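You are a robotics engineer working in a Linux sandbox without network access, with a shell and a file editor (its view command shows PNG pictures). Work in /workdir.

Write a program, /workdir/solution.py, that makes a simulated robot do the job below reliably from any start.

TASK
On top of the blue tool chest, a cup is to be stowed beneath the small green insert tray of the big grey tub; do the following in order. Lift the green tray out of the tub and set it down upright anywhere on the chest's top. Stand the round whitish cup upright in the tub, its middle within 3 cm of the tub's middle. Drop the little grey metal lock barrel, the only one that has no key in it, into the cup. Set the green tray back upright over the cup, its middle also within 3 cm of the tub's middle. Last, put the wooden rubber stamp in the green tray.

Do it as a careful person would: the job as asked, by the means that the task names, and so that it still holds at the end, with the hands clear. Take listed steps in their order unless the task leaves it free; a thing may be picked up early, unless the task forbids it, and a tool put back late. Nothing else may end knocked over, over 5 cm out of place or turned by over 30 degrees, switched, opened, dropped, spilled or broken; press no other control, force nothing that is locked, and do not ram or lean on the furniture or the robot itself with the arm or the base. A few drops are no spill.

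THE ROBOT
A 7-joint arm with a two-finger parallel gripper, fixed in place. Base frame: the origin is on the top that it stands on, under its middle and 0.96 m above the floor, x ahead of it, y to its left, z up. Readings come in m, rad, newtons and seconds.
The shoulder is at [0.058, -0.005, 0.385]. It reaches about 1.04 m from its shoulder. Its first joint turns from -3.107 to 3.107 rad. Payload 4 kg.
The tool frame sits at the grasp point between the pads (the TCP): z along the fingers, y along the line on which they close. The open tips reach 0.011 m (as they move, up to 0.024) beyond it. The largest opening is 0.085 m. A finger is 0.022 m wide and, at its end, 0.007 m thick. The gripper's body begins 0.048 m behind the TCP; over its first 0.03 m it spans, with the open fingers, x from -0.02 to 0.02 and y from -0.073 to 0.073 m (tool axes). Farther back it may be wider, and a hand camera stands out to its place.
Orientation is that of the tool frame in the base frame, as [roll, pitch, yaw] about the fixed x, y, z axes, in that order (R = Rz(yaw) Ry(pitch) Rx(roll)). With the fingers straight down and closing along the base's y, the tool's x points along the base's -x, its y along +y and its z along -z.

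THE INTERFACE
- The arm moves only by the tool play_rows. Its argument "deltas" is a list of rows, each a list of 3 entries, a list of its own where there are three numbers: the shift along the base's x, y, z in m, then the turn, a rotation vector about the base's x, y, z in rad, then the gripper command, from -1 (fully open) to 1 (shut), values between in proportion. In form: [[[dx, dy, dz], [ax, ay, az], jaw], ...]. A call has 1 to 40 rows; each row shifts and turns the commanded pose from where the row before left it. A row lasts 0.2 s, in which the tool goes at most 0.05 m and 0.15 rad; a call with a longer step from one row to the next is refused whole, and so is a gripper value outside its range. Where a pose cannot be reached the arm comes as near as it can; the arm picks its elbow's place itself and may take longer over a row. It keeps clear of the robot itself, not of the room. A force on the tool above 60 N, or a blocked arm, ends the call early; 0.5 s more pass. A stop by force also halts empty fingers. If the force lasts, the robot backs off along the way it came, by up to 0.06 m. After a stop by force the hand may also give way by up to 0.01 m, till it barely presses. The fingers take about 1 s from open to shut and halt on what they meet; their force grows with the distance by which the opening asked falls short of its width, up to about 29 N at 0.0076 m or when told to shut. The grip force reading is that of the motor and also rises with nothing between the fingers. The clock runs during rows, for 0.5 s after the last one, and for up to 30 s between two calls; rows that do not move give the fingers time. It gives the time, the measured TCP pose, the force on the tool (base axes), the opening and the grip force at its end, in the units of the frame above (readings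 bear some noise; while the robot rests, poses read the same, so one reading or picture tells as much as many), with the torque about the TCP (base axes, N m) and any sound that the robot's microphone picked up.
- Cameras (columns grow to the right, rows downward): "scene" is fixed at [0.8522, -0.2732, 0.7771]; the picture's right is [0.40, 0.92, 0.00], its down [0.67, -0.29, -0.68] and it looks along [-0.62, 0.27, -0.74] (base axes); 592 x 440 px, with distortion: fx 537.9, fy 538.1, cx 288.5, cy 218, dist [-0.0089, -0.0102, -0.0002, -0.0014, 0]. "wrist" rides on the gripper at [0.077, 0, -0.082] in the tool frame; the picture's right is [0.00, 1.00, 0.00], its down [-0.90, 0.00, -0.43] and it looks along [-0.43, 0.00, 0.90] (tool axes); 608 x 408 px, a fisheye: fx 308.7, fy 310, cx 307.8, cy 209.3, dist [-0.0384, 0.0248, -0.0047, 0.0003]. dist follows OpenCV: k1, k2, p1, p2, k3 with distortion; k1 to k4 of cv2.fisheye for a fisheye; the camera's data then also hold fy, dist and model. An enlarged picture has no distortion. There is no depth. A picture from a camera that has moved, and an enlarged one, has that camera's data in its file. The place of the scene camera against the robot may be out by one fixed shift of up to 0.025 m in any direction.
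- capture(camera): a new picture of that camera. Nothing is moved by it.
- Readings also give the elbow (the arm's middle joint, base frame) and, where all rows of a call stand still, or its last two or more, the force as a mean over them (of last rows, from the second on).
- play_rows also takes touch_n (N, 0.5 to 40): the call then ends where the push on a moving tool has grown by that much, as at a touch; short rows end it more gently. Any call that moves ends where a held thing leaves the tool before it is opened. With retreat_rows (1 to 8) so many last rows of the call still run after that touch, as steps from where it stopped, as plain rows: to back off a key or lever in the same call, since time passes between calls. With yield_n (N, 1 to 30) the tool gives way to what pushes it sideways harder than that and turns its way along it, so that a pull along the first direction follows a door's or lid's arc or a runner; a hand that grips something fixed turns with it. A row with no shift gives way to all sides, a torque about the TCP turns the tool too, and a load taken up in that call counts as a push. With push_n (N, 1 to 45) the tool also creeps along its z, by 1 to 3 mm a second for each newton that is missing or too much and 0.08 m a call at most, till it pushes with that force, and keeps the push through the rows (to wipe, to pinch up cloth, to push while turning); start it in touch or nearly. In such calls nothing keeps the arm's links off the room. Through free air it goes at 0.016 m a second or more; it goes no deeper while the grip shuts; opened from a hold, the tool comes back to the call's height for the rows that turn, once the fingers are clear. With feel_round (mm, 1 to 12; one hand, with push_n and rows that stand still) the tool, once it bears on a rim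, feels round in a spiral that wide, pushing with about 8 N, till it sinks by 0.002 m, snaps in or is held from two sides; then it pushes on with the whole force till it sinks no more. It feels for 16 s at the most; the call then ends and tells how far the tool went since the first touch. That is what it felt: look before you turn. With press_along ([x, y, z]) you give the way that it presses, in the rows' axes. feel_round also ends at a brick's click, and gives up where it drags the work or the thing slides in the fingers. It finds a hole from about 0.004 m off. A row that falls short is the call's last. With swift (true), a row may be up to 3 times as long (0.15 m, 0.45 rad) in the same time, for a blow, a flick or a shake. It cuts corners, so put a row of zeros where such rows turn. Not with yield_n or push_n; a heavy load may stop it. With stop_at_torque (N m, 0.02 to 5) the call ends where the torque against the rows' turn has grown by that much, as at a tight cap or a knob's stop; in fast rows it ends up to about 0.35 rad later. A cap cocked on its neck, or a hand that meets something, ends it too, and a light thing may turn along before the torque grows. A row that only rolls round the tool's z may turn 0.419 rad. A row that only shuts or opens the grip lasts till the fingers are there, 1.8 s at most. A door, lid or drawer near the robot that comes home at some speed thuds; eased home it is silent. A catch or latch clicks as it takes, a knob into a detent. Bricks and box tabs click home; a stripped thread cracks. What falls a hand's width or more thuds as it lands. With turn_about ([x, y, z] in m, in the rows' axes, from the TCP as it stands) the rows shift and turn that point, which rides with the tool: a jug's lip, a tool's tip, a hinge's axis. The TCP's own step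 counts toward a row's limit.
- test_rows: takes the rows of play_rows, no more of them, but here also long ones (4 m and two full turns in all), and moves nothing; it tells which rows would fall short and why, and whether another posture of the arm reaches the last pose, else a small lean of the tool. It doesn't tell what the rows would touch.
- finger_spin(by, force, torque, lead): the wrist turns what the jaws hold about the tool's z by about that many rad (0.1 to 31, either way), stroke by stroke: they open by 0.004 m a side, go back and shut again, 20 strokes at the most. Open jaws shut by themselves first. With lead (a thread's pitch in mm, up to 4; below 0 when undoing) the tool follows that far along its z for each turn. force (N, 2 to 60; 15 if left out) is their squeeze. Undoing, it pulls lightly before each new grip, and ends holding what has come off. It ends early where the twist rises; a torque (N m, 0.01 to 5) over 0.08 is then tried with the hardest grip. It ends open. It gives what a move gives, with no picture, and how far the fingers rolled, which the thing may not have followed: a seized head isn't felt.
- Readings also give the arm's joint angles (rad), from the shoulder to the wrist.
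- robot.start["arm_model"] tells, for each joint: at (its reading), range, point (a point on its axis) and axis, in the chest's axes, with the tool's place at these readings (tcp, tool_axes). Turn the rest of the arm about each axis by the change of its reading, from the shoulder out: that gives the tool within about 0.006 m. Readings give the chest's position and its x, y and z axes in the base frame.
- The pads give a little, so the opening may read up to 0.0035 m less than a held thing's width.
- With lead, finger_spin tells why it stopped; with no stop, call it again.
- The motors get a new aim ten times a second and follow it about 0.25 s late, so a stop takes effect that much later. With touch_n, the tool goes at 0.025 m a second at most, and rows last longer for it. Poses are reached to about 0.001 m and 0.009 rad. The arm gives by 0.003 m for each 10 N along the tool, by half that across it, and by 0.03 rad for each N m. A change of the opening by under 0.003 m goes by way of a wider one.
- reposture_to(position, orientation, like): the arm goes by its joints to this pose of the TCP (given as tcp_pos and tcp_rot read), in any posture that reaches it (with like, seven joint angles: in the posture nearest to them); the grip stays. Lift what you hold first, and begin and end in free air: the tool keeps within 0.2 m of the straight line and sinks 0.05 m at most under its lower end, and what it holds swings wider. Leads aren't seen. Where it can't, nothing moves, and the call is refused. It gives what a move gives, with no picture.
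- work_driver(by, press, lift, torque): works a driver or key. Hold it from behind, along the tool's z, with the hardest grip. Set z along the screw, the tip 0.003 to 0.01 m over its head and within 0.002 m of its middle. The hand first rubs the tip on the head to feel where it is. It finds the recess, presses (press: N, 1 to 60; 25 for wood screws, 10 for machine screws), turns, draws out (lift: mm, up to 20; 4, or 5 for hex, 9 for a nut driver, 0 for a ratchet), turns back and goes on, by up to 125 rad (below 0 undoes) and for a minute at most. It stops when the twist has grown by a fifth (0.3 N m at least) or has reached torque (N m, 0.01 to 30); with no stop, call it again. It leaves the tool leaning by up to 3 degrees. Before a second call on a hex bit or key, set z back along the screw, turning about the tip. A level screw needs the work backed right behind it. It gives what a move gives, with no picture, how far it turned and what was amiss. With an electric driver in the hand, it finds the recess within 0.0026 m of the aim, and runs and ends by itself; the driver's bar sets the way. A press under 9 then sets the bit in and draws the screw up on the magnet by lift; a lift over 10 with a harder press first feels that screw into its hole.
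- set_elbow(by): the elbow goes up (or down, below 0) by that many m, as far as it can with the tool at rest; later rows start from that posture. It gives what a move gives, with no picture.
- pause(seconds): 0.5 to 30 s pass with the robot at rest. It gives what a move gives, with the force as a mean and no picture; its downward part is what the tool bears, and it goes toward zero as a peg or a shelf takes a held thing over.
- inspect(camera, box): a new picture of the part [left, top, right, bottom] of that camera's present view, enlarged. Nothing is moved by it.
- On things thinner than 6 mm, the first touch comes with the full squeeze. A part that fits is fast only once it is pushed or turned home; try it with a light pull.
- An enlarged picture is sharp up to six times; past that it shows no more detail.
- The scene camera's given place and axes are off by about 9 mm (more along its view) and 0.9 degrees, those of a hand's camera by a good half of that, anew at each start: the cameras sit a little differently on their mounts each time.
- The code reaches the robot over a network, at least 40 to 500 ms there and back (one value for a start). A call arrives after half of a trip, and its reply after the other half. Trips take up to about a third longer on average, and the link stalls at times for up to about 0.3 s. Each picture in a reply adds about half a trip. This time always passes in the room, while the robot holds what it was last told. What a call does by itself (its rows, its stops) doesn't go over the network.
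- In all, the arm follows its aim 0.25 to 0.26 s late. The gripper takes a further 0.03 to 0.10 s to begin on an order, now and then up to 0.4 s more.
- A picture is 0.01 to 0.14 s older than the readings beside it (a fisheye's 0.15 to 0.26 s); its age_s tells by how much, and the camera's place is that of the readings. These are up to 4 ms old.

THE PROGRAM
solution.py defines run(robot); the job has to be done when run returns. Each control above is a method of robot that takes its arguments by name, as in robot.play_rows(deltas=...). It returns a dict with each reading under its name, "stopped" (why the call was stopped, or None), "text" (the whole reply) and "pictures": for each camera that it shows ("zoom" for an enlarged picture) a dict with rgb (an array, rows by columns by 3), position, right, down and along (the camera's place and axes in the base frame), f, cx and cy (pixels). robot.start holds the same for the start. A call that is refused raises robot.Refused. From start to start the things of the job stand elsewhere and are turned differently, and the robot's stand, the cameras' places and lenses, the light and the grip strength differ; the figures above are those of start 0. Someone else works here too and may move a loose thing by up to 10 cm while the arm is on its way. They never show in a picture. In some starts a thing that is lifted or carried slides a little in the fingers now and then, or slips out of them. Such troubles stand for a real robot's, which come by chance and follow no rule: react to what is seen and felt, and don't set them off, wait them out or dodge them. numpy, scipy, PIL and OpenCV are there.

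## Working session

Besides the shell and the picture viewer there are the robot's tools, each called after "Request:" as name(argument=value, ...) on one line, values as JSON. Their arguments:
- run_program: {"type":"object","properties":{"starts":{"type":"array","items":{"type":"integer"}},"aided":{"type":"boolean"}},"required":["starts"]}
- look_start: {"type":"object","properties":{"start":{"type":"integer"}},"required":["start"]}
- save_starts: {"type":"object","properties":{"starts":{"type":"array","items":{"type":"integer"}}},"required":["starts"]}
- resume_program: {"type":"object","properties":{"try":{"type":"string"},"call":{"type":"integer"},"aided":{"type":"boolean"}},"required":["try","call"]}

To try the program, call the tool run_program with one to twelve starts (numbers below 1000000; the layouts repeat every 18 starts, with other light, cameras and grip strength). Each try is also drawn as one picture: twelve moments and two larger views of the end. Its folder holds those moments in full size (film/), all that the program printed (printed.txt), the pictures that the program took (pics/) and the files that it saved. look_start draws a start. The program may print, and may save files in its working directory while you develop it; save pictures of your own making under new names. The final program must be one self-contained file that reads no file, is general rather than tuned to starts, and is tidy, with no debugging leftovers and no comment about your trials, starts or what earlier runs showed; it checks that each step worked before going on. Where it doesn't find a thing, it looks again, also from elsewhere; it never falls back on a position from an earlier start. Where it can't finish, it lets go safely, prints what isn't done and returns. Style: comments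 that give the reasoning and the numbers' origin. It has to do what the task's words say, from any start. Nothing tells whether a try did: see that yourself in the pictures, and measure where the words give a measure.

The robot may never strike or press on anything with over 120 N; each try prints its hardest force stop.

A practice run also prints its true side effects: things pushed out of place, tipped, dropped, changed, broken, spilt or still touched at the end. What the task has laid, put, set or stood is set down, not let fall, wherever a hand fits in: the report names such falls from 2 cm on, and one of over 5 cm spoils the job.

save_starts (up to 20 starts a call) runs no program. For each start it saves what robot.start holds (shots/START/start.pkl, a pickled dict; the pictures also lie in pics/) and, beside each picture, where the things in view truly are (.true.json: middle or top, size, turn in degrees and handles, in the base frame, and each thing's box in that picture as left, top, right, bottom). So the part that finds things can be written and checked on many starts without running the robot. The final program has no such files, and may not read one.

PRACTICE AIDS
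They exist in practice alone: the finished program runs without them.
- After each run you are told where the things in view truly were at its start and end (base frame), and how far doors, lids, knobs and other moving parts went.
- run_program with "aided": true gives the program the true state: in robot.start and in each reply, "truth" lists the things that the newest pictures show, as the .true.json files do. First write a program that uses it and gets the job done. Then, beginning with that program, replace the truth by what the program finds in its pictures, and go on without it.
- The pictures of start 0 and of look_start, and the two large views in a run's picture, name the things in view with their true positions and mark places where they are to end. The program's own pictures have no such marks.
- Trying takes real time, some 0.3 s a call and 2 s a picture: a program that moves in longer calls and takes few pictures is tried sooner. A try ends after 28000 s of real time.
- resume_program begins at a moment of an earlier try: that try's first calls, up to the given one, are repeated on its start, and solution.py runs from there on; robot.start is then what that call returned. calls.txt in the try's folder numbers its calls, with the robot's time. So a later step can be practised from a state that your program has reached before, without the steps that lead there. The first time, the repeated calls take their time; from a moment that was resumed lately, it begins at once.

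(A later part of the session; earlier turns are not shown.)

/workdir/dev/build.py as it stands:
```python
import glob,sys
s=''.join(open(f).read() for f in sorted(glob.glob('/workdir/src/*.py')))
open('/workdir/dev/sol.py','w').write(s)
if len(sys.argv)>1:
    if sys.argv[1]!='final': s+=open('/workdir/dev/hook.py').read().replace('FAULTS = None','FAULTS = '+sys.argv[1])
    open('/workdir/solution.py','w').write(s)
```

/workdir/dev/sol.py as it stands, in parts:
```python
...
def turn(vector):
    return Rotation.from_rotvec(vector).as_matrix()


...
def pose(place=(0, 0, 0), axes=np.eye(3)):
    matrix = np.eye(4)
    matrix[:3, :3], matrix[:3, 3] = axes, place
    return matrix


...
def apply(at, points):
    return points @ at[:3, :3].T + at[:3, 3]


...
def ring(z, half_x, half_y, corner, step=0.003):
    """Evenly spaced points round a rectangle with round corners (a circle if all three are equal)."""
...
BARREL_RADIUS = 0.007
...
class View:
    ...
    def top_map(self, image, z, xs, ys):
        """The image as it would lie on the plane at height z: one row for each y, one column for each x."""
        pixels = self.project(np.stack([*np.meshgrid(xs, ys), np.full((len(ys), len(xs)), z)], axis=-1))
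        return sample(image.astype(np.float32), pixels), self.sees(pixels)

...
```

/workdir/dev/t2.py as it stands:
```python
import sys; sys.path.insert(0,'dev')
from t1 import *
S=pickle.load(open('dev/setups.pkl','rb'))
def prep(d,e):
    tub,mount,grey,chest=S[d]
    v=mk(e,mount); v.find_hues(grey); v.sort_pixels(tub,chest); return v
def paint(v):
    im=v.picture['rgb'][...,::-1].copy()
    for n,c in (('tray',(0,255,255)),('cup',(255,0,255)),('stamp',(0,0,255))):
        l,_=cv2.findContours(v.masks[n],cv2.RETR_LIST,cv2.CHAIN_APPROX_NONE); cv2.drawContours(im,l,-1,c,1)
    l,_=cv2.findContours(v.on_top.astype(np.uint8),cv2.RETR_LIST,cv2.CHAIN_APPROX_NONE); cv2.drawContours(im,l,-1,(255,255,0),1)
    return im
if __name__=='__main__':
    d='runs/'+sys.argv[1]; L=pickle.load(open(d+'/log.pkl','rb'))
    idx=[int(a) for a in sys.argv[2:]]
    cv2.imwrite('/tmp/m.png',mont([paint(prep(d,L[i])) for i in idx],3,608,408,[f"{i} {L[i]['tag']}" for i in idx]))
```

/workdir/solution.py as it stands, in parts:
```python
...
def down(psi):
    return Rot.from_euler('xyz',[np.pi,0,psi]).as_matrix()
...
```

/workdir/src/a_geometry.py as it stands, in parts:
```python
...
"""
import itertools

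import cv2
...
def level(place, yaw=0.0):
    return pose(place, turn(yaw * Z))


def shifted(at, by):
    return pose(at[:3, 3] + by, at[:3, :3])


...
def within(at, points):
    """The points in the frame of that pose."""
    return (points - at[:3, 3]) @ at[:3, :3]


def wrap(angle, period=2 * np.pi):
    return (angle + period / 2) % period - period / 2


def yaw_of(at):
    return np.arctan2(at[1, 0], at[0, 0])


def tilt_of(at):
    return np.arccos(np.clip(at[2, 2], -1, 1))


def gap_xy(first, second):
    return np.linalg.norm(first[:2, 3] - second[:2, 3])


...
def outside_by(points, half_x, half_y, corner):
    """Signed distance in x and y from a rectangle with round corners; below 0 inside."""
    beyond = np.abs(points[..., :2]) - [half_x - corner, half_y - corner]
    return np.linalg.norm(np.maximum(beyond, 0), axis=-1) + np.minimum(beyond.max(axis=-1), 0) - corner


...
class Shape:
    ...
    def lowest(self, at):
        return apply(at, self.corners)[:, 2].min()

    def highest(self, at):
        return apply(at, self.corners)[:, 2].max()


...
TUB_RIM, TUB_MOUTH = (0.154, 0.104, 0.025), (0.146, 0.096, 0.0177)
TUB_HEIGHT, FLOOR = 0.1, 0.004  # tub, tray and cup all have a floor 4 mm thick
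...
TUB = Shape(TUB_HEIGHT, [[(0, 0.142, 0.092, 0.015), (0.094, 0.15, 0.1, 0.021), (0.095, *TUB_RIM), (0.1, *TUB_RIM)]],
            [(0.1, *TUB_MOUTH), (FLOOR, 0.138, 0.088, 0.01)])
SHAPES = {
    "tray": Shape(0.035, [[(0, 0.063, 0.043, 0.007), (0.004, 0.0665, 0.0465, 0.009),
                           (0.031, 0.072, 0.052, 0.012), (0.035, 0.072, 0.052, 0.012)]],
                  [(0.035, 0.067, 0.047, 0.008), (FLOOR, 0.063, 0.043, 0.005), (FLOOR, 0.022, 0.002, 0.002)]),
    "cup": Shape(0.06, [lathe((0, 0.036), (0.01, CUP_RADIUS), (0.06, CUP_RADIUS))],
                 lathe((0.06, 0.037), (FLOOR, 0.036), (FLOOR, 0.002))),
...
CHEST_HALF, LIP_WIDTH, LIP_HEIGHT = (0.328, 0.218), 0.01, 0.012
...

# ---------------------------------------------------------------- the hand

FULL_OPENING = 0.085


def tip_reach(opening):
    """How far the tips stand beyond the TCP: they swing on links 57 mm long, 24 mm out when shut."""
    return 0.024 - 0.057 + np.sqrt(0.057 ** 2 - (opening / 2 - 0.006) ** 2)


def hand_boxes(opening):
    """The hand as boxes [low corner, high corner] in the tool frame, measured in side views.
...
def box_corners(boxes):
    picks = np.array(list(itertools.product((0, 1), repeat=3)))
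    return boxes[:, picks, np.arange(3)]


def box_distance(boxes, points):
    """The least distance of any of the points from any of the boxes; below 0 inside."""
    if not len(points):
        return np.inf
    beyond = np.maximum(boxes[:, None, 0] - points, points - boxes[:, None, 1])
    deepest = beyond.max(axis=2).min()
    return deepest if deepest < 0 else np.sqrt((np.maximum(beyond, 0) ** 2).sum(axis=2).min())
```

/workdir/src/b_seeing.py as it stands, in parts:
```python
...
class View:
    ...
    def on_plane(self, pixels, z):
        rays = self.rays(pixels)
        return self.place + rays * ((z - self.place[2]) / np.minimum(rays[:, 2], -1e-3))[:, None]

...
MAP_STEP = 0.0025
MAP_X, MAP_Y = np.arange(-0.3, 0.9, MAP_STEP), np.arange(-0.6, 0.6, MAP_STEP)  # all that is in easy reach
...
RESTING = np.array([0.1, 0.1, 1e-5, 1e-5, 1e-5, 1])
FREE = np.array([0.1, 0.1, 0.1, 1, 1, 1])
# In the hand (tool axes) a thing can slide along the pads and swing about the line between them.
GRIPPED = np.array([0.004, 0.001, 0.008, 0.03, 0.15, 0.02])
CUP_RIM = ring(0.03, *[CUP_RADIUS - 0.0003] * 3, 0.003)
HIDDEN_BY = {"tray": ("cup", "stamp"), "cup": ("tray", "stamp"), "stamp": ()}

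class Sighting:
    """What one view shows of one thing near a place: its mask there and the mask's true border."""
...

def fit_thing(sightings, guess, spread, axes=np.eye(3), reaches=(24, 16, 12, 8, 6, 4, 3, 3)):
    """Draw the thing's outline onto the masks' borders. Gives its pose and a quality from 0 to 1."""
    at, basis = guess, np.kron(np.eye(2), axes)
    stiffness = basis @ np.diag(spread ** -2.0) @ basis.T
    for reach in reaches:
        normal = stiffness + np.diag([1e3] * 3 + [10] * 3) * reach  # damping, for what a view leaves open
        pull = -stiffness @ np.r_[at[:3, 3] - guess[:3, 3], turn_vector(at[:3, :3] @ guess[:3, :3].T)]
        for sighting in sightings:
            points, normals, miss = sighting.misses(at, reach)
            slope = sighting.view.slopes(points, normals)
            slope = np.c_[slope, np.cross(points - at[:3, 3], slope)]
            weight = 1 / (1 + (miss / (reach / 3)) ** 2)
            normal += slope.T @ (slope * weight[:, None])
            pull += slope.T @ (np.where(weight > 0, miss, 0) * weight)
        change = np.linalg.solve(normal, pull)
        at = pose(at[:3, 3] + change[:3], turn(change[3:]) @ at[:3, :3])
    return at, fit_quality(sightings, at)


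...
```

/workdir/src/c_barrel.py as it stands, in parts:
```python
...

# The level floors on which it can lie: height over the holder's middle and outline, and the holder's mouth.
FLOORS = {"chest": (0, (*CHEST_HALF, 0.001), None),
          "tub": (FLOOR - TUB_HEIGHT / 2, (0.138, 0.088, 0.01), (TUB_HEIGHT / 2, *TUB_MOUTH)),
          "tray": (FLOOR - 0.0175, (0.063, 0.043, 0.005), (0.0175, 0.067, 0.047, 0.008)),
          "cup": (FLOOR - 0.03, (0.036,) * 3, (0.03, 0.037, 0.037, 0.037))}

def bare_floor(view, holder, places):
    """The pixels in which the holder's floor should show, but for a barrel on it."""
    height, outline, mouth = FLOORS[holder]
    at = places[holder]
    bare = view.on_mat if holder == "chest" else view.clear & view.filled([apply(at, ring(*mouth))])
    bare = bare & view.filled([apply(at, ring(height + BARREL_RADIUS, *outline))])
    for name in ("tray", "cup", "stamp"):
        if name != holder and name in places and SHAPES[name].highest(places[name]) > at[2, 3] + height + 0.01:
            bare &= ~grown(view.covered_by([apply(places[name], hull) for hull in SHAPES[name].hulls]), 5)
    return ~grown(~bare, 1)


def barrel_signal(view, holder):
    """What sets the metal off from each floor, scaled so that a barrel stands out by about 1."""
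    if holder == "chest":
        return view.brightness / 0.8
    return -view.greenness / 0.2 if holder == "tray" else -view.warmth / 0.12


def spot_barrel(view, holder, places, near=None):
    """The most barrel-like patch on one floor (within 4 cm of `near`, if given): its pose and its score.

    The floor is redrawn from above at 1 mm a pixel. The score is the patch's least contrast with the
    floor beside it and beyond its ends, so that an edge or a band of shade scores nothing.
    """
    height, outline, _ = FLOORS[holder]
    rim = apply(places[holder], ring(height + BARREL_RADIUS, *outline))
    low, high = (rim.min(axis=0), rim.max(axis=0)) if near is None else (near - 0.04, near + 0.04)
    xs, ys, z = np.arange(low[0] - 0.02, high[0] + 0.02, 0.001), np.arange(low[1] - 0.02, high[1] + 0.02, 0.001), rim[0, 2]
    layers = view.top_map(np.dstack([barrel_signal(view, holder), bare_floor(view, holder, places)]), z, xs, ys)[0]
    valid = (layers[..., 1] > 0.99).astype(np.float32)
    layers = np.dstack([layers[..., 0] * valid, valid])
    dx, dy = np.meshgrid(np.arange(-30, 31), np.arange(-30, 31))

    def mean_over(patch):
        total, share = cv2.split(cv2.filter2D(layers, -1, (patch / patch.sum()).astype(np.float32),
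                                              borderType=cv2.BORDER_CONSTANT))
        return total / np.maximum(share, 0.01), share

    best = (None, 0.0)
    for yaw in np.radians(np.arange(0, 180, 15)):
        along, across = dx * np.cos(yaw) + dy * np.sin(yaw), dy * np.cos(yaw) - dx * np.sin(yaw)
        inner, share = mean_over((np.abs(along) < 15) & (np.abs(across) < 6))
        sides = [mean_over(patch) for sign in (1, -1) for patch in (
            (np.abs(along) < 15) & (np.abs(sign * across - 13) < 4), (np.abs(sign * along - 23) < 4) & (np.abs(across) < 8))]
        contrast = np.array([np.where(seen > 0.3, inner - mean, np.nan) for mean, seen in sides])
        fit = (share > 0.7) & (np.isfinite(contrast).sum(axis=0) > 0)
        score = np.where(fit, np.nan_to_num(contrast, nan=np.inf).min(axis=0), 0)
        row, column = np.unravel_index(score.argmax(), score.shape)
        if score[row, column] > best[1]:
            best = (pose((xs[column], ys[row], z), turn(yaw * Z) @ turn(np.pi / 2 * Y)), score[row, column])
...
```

```bash
cd /workdir && python3 - <<'E'
s=open('src/c_barrel.py').read()
s=s[:s.index('def barrel_signal')]+'''def barrel_signal(view, holder):
    """What sets the metal off from each floor, scaled so that a barrel stands out by about 1.

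    It is brighter than the mat, bluer than tub and cup, and without the green that the tray keeps
    even where it shines.
    """
    if holder == "chest":
        return view.brightness / 0.8
    return -np.minimum(view.greenness, 0.15) / 0.15 if holder == "tray" else -view.warmth / 0.13


def spot_barrel(view, holder, places):
    """The most barrel-like patch on one floor, redrawn from above at 1 mm a pixel: its pose and a score."""
    height, outline, _ = FLOORS[holder]
    rim = apply(places[holder], ring(height + BARREL_RADIUS, *outline))
    (x, y, _), (end_x, end_y, _) = rim.min(axis=0), rim.max(axis=0)
    layers = np.dstack([barrel_signal(view, holder), bare_floor(view, holder, places)])
    signal, bare = cv2.split(view.top_map(layers, rim[0, 2], np.arange(x, end_x, 0.001), np.arange(y, end_y, 0.001))[0])
    bare = bare > 0.99
    # Closing fills the barrel's dark slots; the opening, with a disc wider than the barrel, leaves the floor.
    signal = cv2.morphologyEx(cv2.GaussianBlur(signal, (0, 0), 1), cv2.MORPH_CLOSE, np.ones((3, 3)))
    disc = cv2.getStructuringElement(cv2.MORPH_ELLIPSE, (25, 25))
    floor = cv2.dilate(np.where(bare, cv2.erode(np.where(bare, signal, 99), disc), -99), disc)
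    rise = np.where(bare, signal - floor, 0)
    best = (None, 0.0)
    for limit in (0.4, 0.6):
        count, labels = cv2.connectedComponents((rise > limit).astype(np.uint8))
        for label in 1 + np.flatnonzero(np.bincount(labels.ravel())[1:] > 120):
            cells = np.argwhere(labels == label)[:, ::-1]
            variances, axes = np.linalg.eigh(np.cov(cells.T))
            width, length = np.sqrt(12 * variances)  # of a rectangle with these variances, in mm
            fill = min(1, len(cells) / (width * length))
            score = min(1, rise[labels == label].mean()) * fill * np.exp(-((length - 31) / 12) ** 2 - ((width - 13) / 7) ** 2)
            if score > best[1]:
                lying = turn(np.arctan2(axes[1, 1], axes[0, 1]) * Z) @ turn(np.pi / 2 * Y)
                best = (pose([*(cells.mean(axis=0) / 1000 + [x, y]), rim[0, 2]], lying), score)
    return best
'''
open('src/c_barrel.py','w').write(s)
E
python3 dev/build.py; time python3 dev/t9.py
```

```text
('chest', False, '') 87 score [0.   0.   0.   0.   0.01] err [0. 0. 0.] [('006_start6', 24, 'after cup', array([ 0.346, -0.013])), ('006_start12', 29, 'after barrel', array([0.119, 0.083])), ('006_start12', 30, 'after barrel', array([0.119, 0.071]))]
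('chest', True, 'after tray') 16 score [0.84 0.87 0.93 0.96 0.97] err [2.2 3.5 0. ] [('005_start0', 12, 'after tray', array([ 0.268, -0.222])), ('006_start9', 12, 'after tray', array([ 0.266, -0.221]))]
('chest', True, 'hover barrel') 16 score [0.81 0.84 0.88 0.93 0.94] err [2.2 2.5 0. ] [('006_start14', 23, 'hover barrel', array([ 0.268, -0.27 ])), ('006_start10', 23, 'hover barrel', array([ 0.268, -0.27 ]))]
('chest', True, 'hover cup') 18 score [0.18 0.51 0.93 0.98 0.99] err [10.6 27.3  0. ] [('006_start6', 15, 'hover cup', array([ 0.277, -0.167])), ('006_start12', 13, 'hover cup', array([ 0.27 , -0.215]))]
('chest', True, 'near barrel') 16 score [0.91 0.92 0.96 0.98 0.98] err [2.4 1.  0. ] [('006_start7', 26, 'near barrel', array([ 0.267, -0.22 ])), ('006_start9', 24, 'near barrel', array([ 0.265, -0.22 ]))]
('chest', True, 'survey') 41 score [0.41 0.5  0.93 0.97 0.99] err [5.6 8.4 0. ] [('005_start0', 0, 'survey', array([ 0.265, -0.219])), ('005_start0', 2, 'survey', array([ 0.266, -0.219]))]
('cup', False, '') 162 score [0. 0. 0. 0. 0.] err [0. 0. 0.] [('006_start9', 24, 'near barrel', None), ('006_start9', 40, 'after tray', None), ('006_start9', 50, 'end', None)]
('cup', True, 'after barrel') 32 score [0.54 0.58 0.65 0.73 0.8 ] err [ 2.9 87.2  0. ] [('006_start2', 29, 'after barrel', array([0.392, 0.061])), ('006_start12', 29, 'after barrel', array([0.396, 0.068]))]
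('tray', False, '') 194 score [0. 0. 0. 0. 0.] err [0. 0. 0.] [('006_start10', 29, 'after barrel', array([ 0.331, -0.146])), ('006_start13', 29, 'after barrel', array([ 0.324, -0.094])), ('006_start12', 29, 'after barrel', array([ 0.346, -0.094]))]
('tub', False, '') 194 score [0.   0.   0.   0.   0.13] err [0. 0. 0.] [('006_start6', 42, 'after tray', array([0.406, 0.033])), ('005_start3', 13, 'hover cup', array([0.505, 0.085])), ('006_start14', 50, 'end', array([0.268, 0.075]))]
real	0m11.440s
user	0m11.624s
sys	0m0.564s
```

```bash
cd /workdir && python3 - <<'E'
s=open('src/b_seeing.py').read()
s=s.replace('''# In the hand (tool axes) a thing can slide along the pads and swing about the line between them.
GRIPPED = np.array([0.004, 0.001, 0.008, 0.03, 0.15, 0.02])
''','')
s=s.replace('''def fit_thing(sightings, guess, spread, axes=np.eye(3), reaches=(24, 16, 12, 8, 6, 4, 3, 3)):''','''def fit_thing(sightings, guess, spread):''')
s=s.replace('''    at, basis = guess, np.kron(np.eye(2), axes)
    stiffness = basis @ np.diag(spread ** -2.0) @ basis.T
    for reach in reaches:
''','''    at, stiffness = guess, np.diag(spread ** -2.0)
    for reach in (24, 16, 12, 8, 6, 4, 3, 3):  # in pixels: from a wide catch down to the edge's own blur
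''')
s+='''

def refit_thing(name, views, guess):
    """Follow a thing that may have been slid or turned a little on what it rests on."""
    radius = SHAPES[name].radius + 0.02
    return fit_thing([Sighting(view, name, guess[:3, 3], radius) for view in views], guess, RESTING)


def supports(name, place, places):
    """The heights of the level surfaces on which that thing could be standing there."""
    heights = [FLOOR if lies_over(place, "tub", places) else 0]
    if name == "tray" and stands(places.get("cup")) and np.hypot(*(place - places["cup"][:3, 3])[:2]) < 0.06:
        heights.append(SHAPES["cup"].highest(places["cup"]))
    if name != "tray" and stands(places.get("tray")) and lies_over(place, "tray", places):
        heights.append(SHAPES["tray"].lowest(places["tray"]) + FLOOR)
    return heights


def likely_places(name, views, places):
    """Where the thing's middle would be if one of the larger patches of its colour were it."""
    found = []
    for view in views:
        _, _, stats, middles = cv2.connectedComponentsWithStats(view.masks[name])
        patches = [middles[k] for k in 1 + np.argsort(-stats[1:, cv2.CC_STAT_AREA]) if stats[k, cv2.CC_STAT_AREA] > 250]
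        for pixel in [p for p in patches if lies_over(view.on_plane(p, 0.05)[0], "chest", places, 0.03)][:2]:
            for height in supports(name, view.on_plane(pixel, 0.05)[0], places):
                place = view.on_plane(pixel, height + SHAPES[name].height / 2)[0]
                if all(np.linalg.norm(place - other) > 0.015 for other in found):
                    found.append(place)
    return found


def search_thing(name, views, places):
    """Find a thing anywhere on the top, standing or tumbled. Gives its pose and the fit's quality."""
    shape, yaws = SHAPES[name], np.arange(8) * np.pi / 4
    spots = [(place, [Sighting(view, name, place, shape.radius + 0.03) for view in views])
             for place in likely_places(name, views, places)]
    standing = [fit_thing(sightings, level(place, yaw), RESTING)
                for place, sightings in spots for yaw in yaws[:1 if name == "cup" else 4]]
    best = max(standing, key=lambda fit: fit[1], default=(None, 0.0))
    if best[1] > SURE_FIT:
        return refit_thing(name, views, best[0])
    tumbled = [fit_thing(sightings, pose(place, turn(yaw * Z) @ turn(tilt)), FREE)
               for place, sightings in spots[:3] for yaw in yaws for tilt in TUMBLES[name]]
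    # A tumbled pose has three more freedoms to fit with, so it must be clearly better to count.
    at, quality = max([(at, quality - 0.05) for at, quality in tumbled if shape.lowest(at) > -0.012] + [best],
                      key=lambda fit: fit[1])
    if at is not None:
        at = shifted(at, max(0, supports(name, at[:3, 3], places)[0] - shape.lowest(at)) * Z)
    return at, quality
'''
s=s.replace('''HIDDEN_BY = {''','''# A right pose scores 0.8 to 1 from afar, and a bit less from close by, where the fingers shade the thing.
SURE_FIT, FAIR_FIT = 0.8, 0.55
# First guesses for a thing that has fallen: on its side or, for the tray, leaning or turned over.
TUMBLES = {"cup": [1.57 * X], "stamp": [1.42 * X, 1.3 * Y], "tray": [0.5 * X, 0.5 * Y, 1.2 * X, 1.2 * Y, np.pi * X]}
HIDDEN_BY = {''')
open('src/b_seeing.py','w').write(s)

s=open('src/c_barrel.py').read()
i=s.index('# The level floors'); j=s.index('def bare_floor')
s=s[:i]+'BARREL_SEEN = 0.3  # a barrel in plain view scores 0.5 to 1, shade and sheen under 0.15\n\n\n'+s[j:]
open('src/c_barrel.py','w').write(s)

s=open('src/a_geometry.py').read()
s=s.replace('''[(0.1, *TUB_MOUTH), (FLOOR, 0.138, 0.088, 0.01)])''','''[(0.1, *TUB_MOUTH), (FLOOR, 0.138, 0.088, 0.01), (FLOOR, 0.052, 0.002, 0.002)])''')
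s=s.replace('''

# ---------------------------------------------------------------- the hand
''','''# The level floors on which a thing can lie: height over the holder's middle, outline, and the holder's mouth.
FLOORS = {"chest": (0, (*CHEST_HALF, 0.001), None),
          "tub": (FLOOR - TUB_HEIGHT / 2, (0.138, 0.088, 0.01), (TUB_HEIGHT / 2, *TUB_MOUTH)),
          "tray": (FLOOR - 0.0175, (0.063, 0.043, 0.005), (0.0175, 0.067, 0.047, 0.008)),
          "cup": (FLOOR - 0.03, (0.036,) * 3, (0.03, 0.037, 0.037, 0.037))}


def stands(at):
    return at is not None and tilt_of(at) < 0.08


def lies_over(place, holder, places, margin=0.005):
    """Whether a place is above that holder's floor."""
    return holder in places and outside_by(within(places[holder], place), *FLOORS[holder][1]) < margin


# ---------------------------------------------------------------- the hand
''')
i=s.index('def box_distance')
s=s[:i]+'''def hand_skin(opening):
    """Points through the hand, at most 25 mm apart."""
    return np.vstack([list(itertools.product(*(np.linspace(a, b, 2 + int((b - a) / 0.025)) for a, b in zip(*box))))
                      for box in hand_boxes(opening)])


def room_for_hand(tool, opening, points):
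    """How far the hand passes beside the nearest of the points as it comes along its fingers to that pose.

    Ahead, the tips need only 1 mm, since they go down to floors whose height is known; the rest needs 4.
    """
    boxes = hand_boxes(opening)
    fronts = boxes[:, 1, 2] + np.where(np.arange(len(boxes)) < 4, 0.001, 0.004)
    if apply(tool, box_corners(boxes))[..., 2].min() < 0.001:
        return -1.0
    local = within(tool, points)
    local = local[(np.abs(local[:, :2]).max(axis=1) < 0.13) & (local[:, 2] < fronts.max()) & (local[:, 2] > -0.45)]
    beside = np.maximum(boxes[:, None, 0, :2] - local[:, :2], local[:, :2] - boxes[:, None, 1, :2]).max(axis=2)
    return beside[local[:, 2] < fronts[:, None]].min(initial=0.03)
'''
open('src/a_geometry.py','w').write(s)
E
cat > src/d_planning.py <<'E'


# ---------------------------------------------------------------- reach and routes

SHOULDER = np.array([0.058, -0.005])
WRIST_TO_TCP = 0.3095
NEAREST_WRIST = 0.26  # the elbow's limit keeps the wrist this far from the shoulder (from the arm's model)
MOST_SPIN = 2.2  # leaves the last joint (3.05 either way) enough in hand for a leaning tool
DOWN = turn(np.pi * X)


def arm_terms(tool):
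    """A tool pose as the wrist's distance and bearing from the shoulder, the hand's spin, and its lean (x, y)."""
    along = tool[:3, 2]
    wrist = (tool[:3, 3] - WRIST_TO_TCP * along)[:2] - SHOULDER
    lean = np.cross(-Z, along)
    lean = lean * np.arccos(np.clip(-along[2], -1, 1)) / max(np.linalg.norm(lean), 1e-9)
    bearing = np.arctan2(wrist[1], wrist[0])
    return np.array([np.linalg.norm(wrist), bearing, wrap(yaw_of(turn(-lean) @ tool[:3, :3]) - bearing), *lean[:2]])


def tool_from(terms, height):
    distance, bearing, spin = terms[:3]
    axes = turn([*terms[3:], 0]) @ turn((bearing + spin) * Z) @ DOWN
    wrist = SHOULDER + distance * np.array([np.cos(bearing), np.sin(bearing)])
    return pose([*(wrist + WRIST_TO_TCP * axes[:2, 2]), height], axes)


def lean_of(tool):
    return np.pi - tilt_of(tool)


def backed_off(tool, by):
    return shifted(tool, -by * tool[:3, 2])


def hover_over(tool):
    """Back along the fingers till their tips are above the tub's rim, and by 6 cm at the least."""
    return backed_off(tool, np.clip(0.15 - tool[2, 3], 0.06, 0.125))


def in_reach(tool):
    return lean_of(tool) < 1.1 and all(terms[0] > NEAREST_WRIST and abs(terms[2]) < MOST_SPIN
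                                       for terms in (arm_terms(tool), arm_terms(hover_over(tool))))


def skyline(points):
    """A top map of the highest point within 15 mm, which covers all errors of seeing and of following."""
    heights = np.zeros((len(MAP_Y), len(MAP_X)), np.float32)
    np.maximum.at(heights, map_cells(points), points[:, 2])
    return cv2.dilate(heights, cv2.getStructuringElement(cv2.MORPH_ELLIPSE, (13, 13)))


def map_cells(points):
    return tuple(np.clip(np.round((points[:, k] - axis[0]) / MAP_STEP).astype(int), 0, len(axis) - 1)
                 for k, axis in ((1, MAP_Y), (0, MAP_X)))


def route(start, goal, body, heights):
    """Tool poses from over the start to over the goal that keep a body (tool frame) above the heights.

    The wrist swings round the shoulder, so all stays in reach. The way climbs and sinks at 45 degrees
    and goes no higher than it must: whatever slips from the fingers then has the least way to fall.
    """
    first, last = arm_terms(start), arm_terms(goal)
    count = 2 + int(max(gap_xy(start, goal) / 0.01, np.linalg.norm((last - first)[1:]) / 0.06))
    tools = [tool_from(terms, 0) for terms in np.linspace(first, last, count)]
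    needed = np.array([np.max(heights[map_cells(points)] - points[:, 2]) for points in (apply(at, body) for at in tools)])
    needed = np.maximum(needed, np.linspace(start[2, 3], goal[2, 3], count))
    # Ten millimetres a step also bounds the climb where the tool only turns.
    steps = np.abs(np.arange(count)[:, None] - np.arange(count))
    return [shifted(at, z * Z) for at, z in zip(tools, np.max(needed - 0.01 * steps, axis=1))]


# ---------------------------------------------------------------- grips

# `tool` is the pose to close in; `held` is the tool's pose in the thing's frame once it hangs in the fingers.
Grip = namedtuple("Grip", "tool held opening width cost")
TRAY_FLARE = 0.12  # the pads stand the tray's flared wall along themselves, which tips it by this much


def pinches(name):
    """Ways to hold a thing, in its own frame.

    Each gives the point between the pads, the closing axis, the fingers' direction, how far the tips go
    past the point, the opening to come with, the width between the pads, and a cost.
    """
    if name == "tray":
        # A short wall leaves the knuckles room in the tub; the tips stop 3 mm above the tray's floor.
        for out, side, (swing, slide) in itertools.product(
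                (X, Y), (1, -1), [*itertools.product((0, 0.25, -0.25, 0.5, -0.5), (0, 0.02, -0.02))]):
            wall, past = (0.0665 if out is X else 0.0465), 0.013 - 0.016 * abs(swing)
            yield (side * wall * out + slide * np.cross(Z, out) + 0.0025 * Z, side * out, turn(swing * out) @ -Z,
                   past, 0.03, 0.003, 2 * abs(swing) + 15 * abs(slide) + 0.3 * (out is Y))
    elif name == "cup":
        # With 81 mm it is too wide for the jaws. Coming in aslant is what lets a fallen cup be stood up.
        for angle, swing in itertools.product(np.arange(24) * np.pi / 12, (0, 0.3, -0.3, 0.7, -0.7, 0.85, -0.85)):
            out, deep = turn(angle * Z) @ X, abs(swing) < 0.5
            yield (0.0388 * out + (0.015 if deep else 0.021) * Z, out, turn(swing * out) @ -Z,
                   0.015 if deep else 0.01, 0.03 if deep else 0.04, 0.0055, 2 * abs(swing))
    elif name == "stamp":
        for angle, swing in itertools.product(np.arange(12) * np.pi / 12, (0, 0.3, -0.3, 0.6, -0.6)):
            across = turn(angle * Z) @ Y
            yield 0.024 * Z, across, turn(swing * across) @ -Z, 0.024, 0.055, 0.03, 2 * abs(swing) + 0.2 * np.sin(angle)
        # A fallen stamp is taken by the neck, close to its heavy block, or else by the knob.
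        for angle, swing, (z, width, cost) in itertools.product(
                np.arange(24) * np.pi / 12, (0, 0.3, -0.3), ((0.0, 0.016, 0.3), (0.024, 0.03, 0.8))):
            across = turn(angle * Z) @ Y
            yield z * Z, across, turn(swing * across) @ np.cross(across, Z), 0.012, width + 0.026, width, cost + abs(swing)
    else:
        # Its frame has x pointing down. The tips go to 1.5 mm above the floor that it lies on.
        for swing, opening in itertools.product((0, 0.2, -0.2, 0.4, -0.4), (0.04, 0.026)):
            past = (0.0055 - 0.011 * np.sin(abs(swing))) / np.cos(swing)
            yield np.zeros(3), Y, turn(swing * Y) @ X, past, opening, 0.014, 3 * abs(swing) + 20 * (0.04 - opening)
        for angle in np.radians((20, -20, 40, -40, 90)):
            across = turn(angle * X) @ Y
            yield np.zeros(3), across, X, 0.0055, 0.05, 0.014, 1 + abs(angle)


def grips(name, at):
    """All grips on the thing at that pose that the arm can reach, the cheapest first."""
    found = []
    for point, closing, along, past, opening, width, cost in pinches(name):
        for sign, flare in itertools.product((1, -1), (TRAY_FLARE, 0) if name == "tray" else (0,)):
            axes = np.c_[np.cross(sign * closing, along), sign * closing, along]
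            # The tray is gripped along its wall where there is room for that lean, and else straight down.
            tool, held = (pose(point, turn(lean * np.cross(Z, closing)) @ axes) @ pose((past - tip_reach(width)) * Z)
                          for lean in (flare, TRAY_FLARE * (name == "tray")))
            tool = at @ tool
            if in_reach(tool):
                found.append(Grip(tool, held, opening, width, cost + lean_of(tool) + 0.1 * abs(arm_terms(tool)[2])
                                  + 0.3 * (name == "tray" and not flare)))
    return sorted(found, key=lambda grip: grip.cost)


def tightness(tool, openings, points):
    """A cost for lack of room round the hand: none from 12 mm on, endless under 3 mm (the error of seeing)."""
    room = min(room_for_hand(tool, opening, points) for opening in openings)
    return np.inf if room < 0.003 else max(0, 0.012 - room) / 0.006


def plans(name, at, goals, others, failed):
    """Workable pairs of a grip and a goal (a pose of the thing with a cost), the best first."""
    own, queue, ticket = apply(at, SHAPES[name].skin), [], itertools.count()
    for grip in grips(name, at):
        while queue and queue[0][0] <= grip.cost:
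            yield heapq.heappop(queue)[2:]
        if room_for_hand(grip.tool, grip.opening, own) < 0.002:
            continue
        cost = grip.cost + tightness(grip.tool, (grip.opening, grip.width), others)
        cost += sum(np.linalg.norm((grip.tool - tool)[:3] * [0.05, 0.05, 0.05, 1]) < 0.015 for tool in failed)
        if np.isfinite(cost):
            extra, goal = best_goal(name, grip, goals, others)
            if goal is not None:
                heapq.heappush(queue, (cost + extra, next(ticket), grip, goal))
    for entry in sorted(queue):
        yield entry[2:]


def best_goal(name, grip, goals, others):
    spin, best = arm_terms(grip.tool)[2], (np.inf, None)
    options = [(cost + 0.1 * abs(arm_terms(goal @ grip.held)[2] - spin), goal)
               for goal, cost in goals if in_reach(goal @ grip.held)]
    for cost, goal in sorted(options, key=lambda option: option[0]):
        if cost >= best[0]:
            break
        cost += tightness(goal @ grip.held, (release_opening(name, grip),), others)
        if cost < best[0]:
            best = (cost, goal)
    return best


def release_opening(name, grip):
    """In the cup there is room for only 5 mm a side."""
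    return 0.024 if name == "barrel" else grip.opening
E
python3 - <<'E'
s=open('/workdir/src/a_geometry.py').read()
s=s.replace("import itertools\n","import heapq\nimport itertools\nfrom collections import Counter, namedtuple\n")
open('/workdir/src/a_geometry.py','w').write(s)
E
python3 dev/build.py; grep -rh "fall short" runs/*/printed.txt runs/*/*.txt | head -3 | cut -c1-700
```

```text
{'stopped': None, 'text': 'would fall short: row 1 (row 1: joint 4 at its end (1 is at the shoulder); short by 0.275 m and 0.0 rad; no clear posture reaches the last pose from here; it does with the tool turned by [0.332, -0.14, 0.384] rad about the base axes)', 'would fall short': 'row 1 (row 1: joint 4 at its end (1 is at the shoulder); short by 0.275 m and 0.0 rad; no clear posture reaches the last pose from here; it does with the tool turned by [0.332, -0.14, 0.384] rad about the base axes)', 'truth': [{'name': 'parts tray', 'centre': [0.395, 0.06, 0.022], 'size': [0.14, 0.1, 0.035], 'yaw': 180.0, 'tilt': 0, 'foot_top_z': [0.004, 0.039]}, {'name': 'tool chest top', 'top': [0.23, -0.04, 0
{'stopped': None, 'text': 'would fall short: row 1 (row 1: joint 4 at its end (1 is at the shoulder); short by 0.275 m and 0.0 rad; no clear posture reaches the last pose from here; it does with the tool turned by [0.332, -0.14, 0.384] rad about the base axes)', 'would fall short': 'row 1 (row 1: joint 4 at its end (1 is at the shoulder); short by 0.275 m and 0.0 rad; no clear posture reaches the last pose from here; it does with the tool turned by [0.332, -0.14, 0.384] rad about the base axes)', 'truth': [{'name': 'parts tray', 'centre': [0.395, 0.06, 0.022], 'size': [0.14, 0.1, 0.035], 'yaw': 180.0, 'tilt': 0, 'foot_top_z': [0.004, 0.039]}, {'name': 'tool chest top', 'top': [0.23, -0.04, 0
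```

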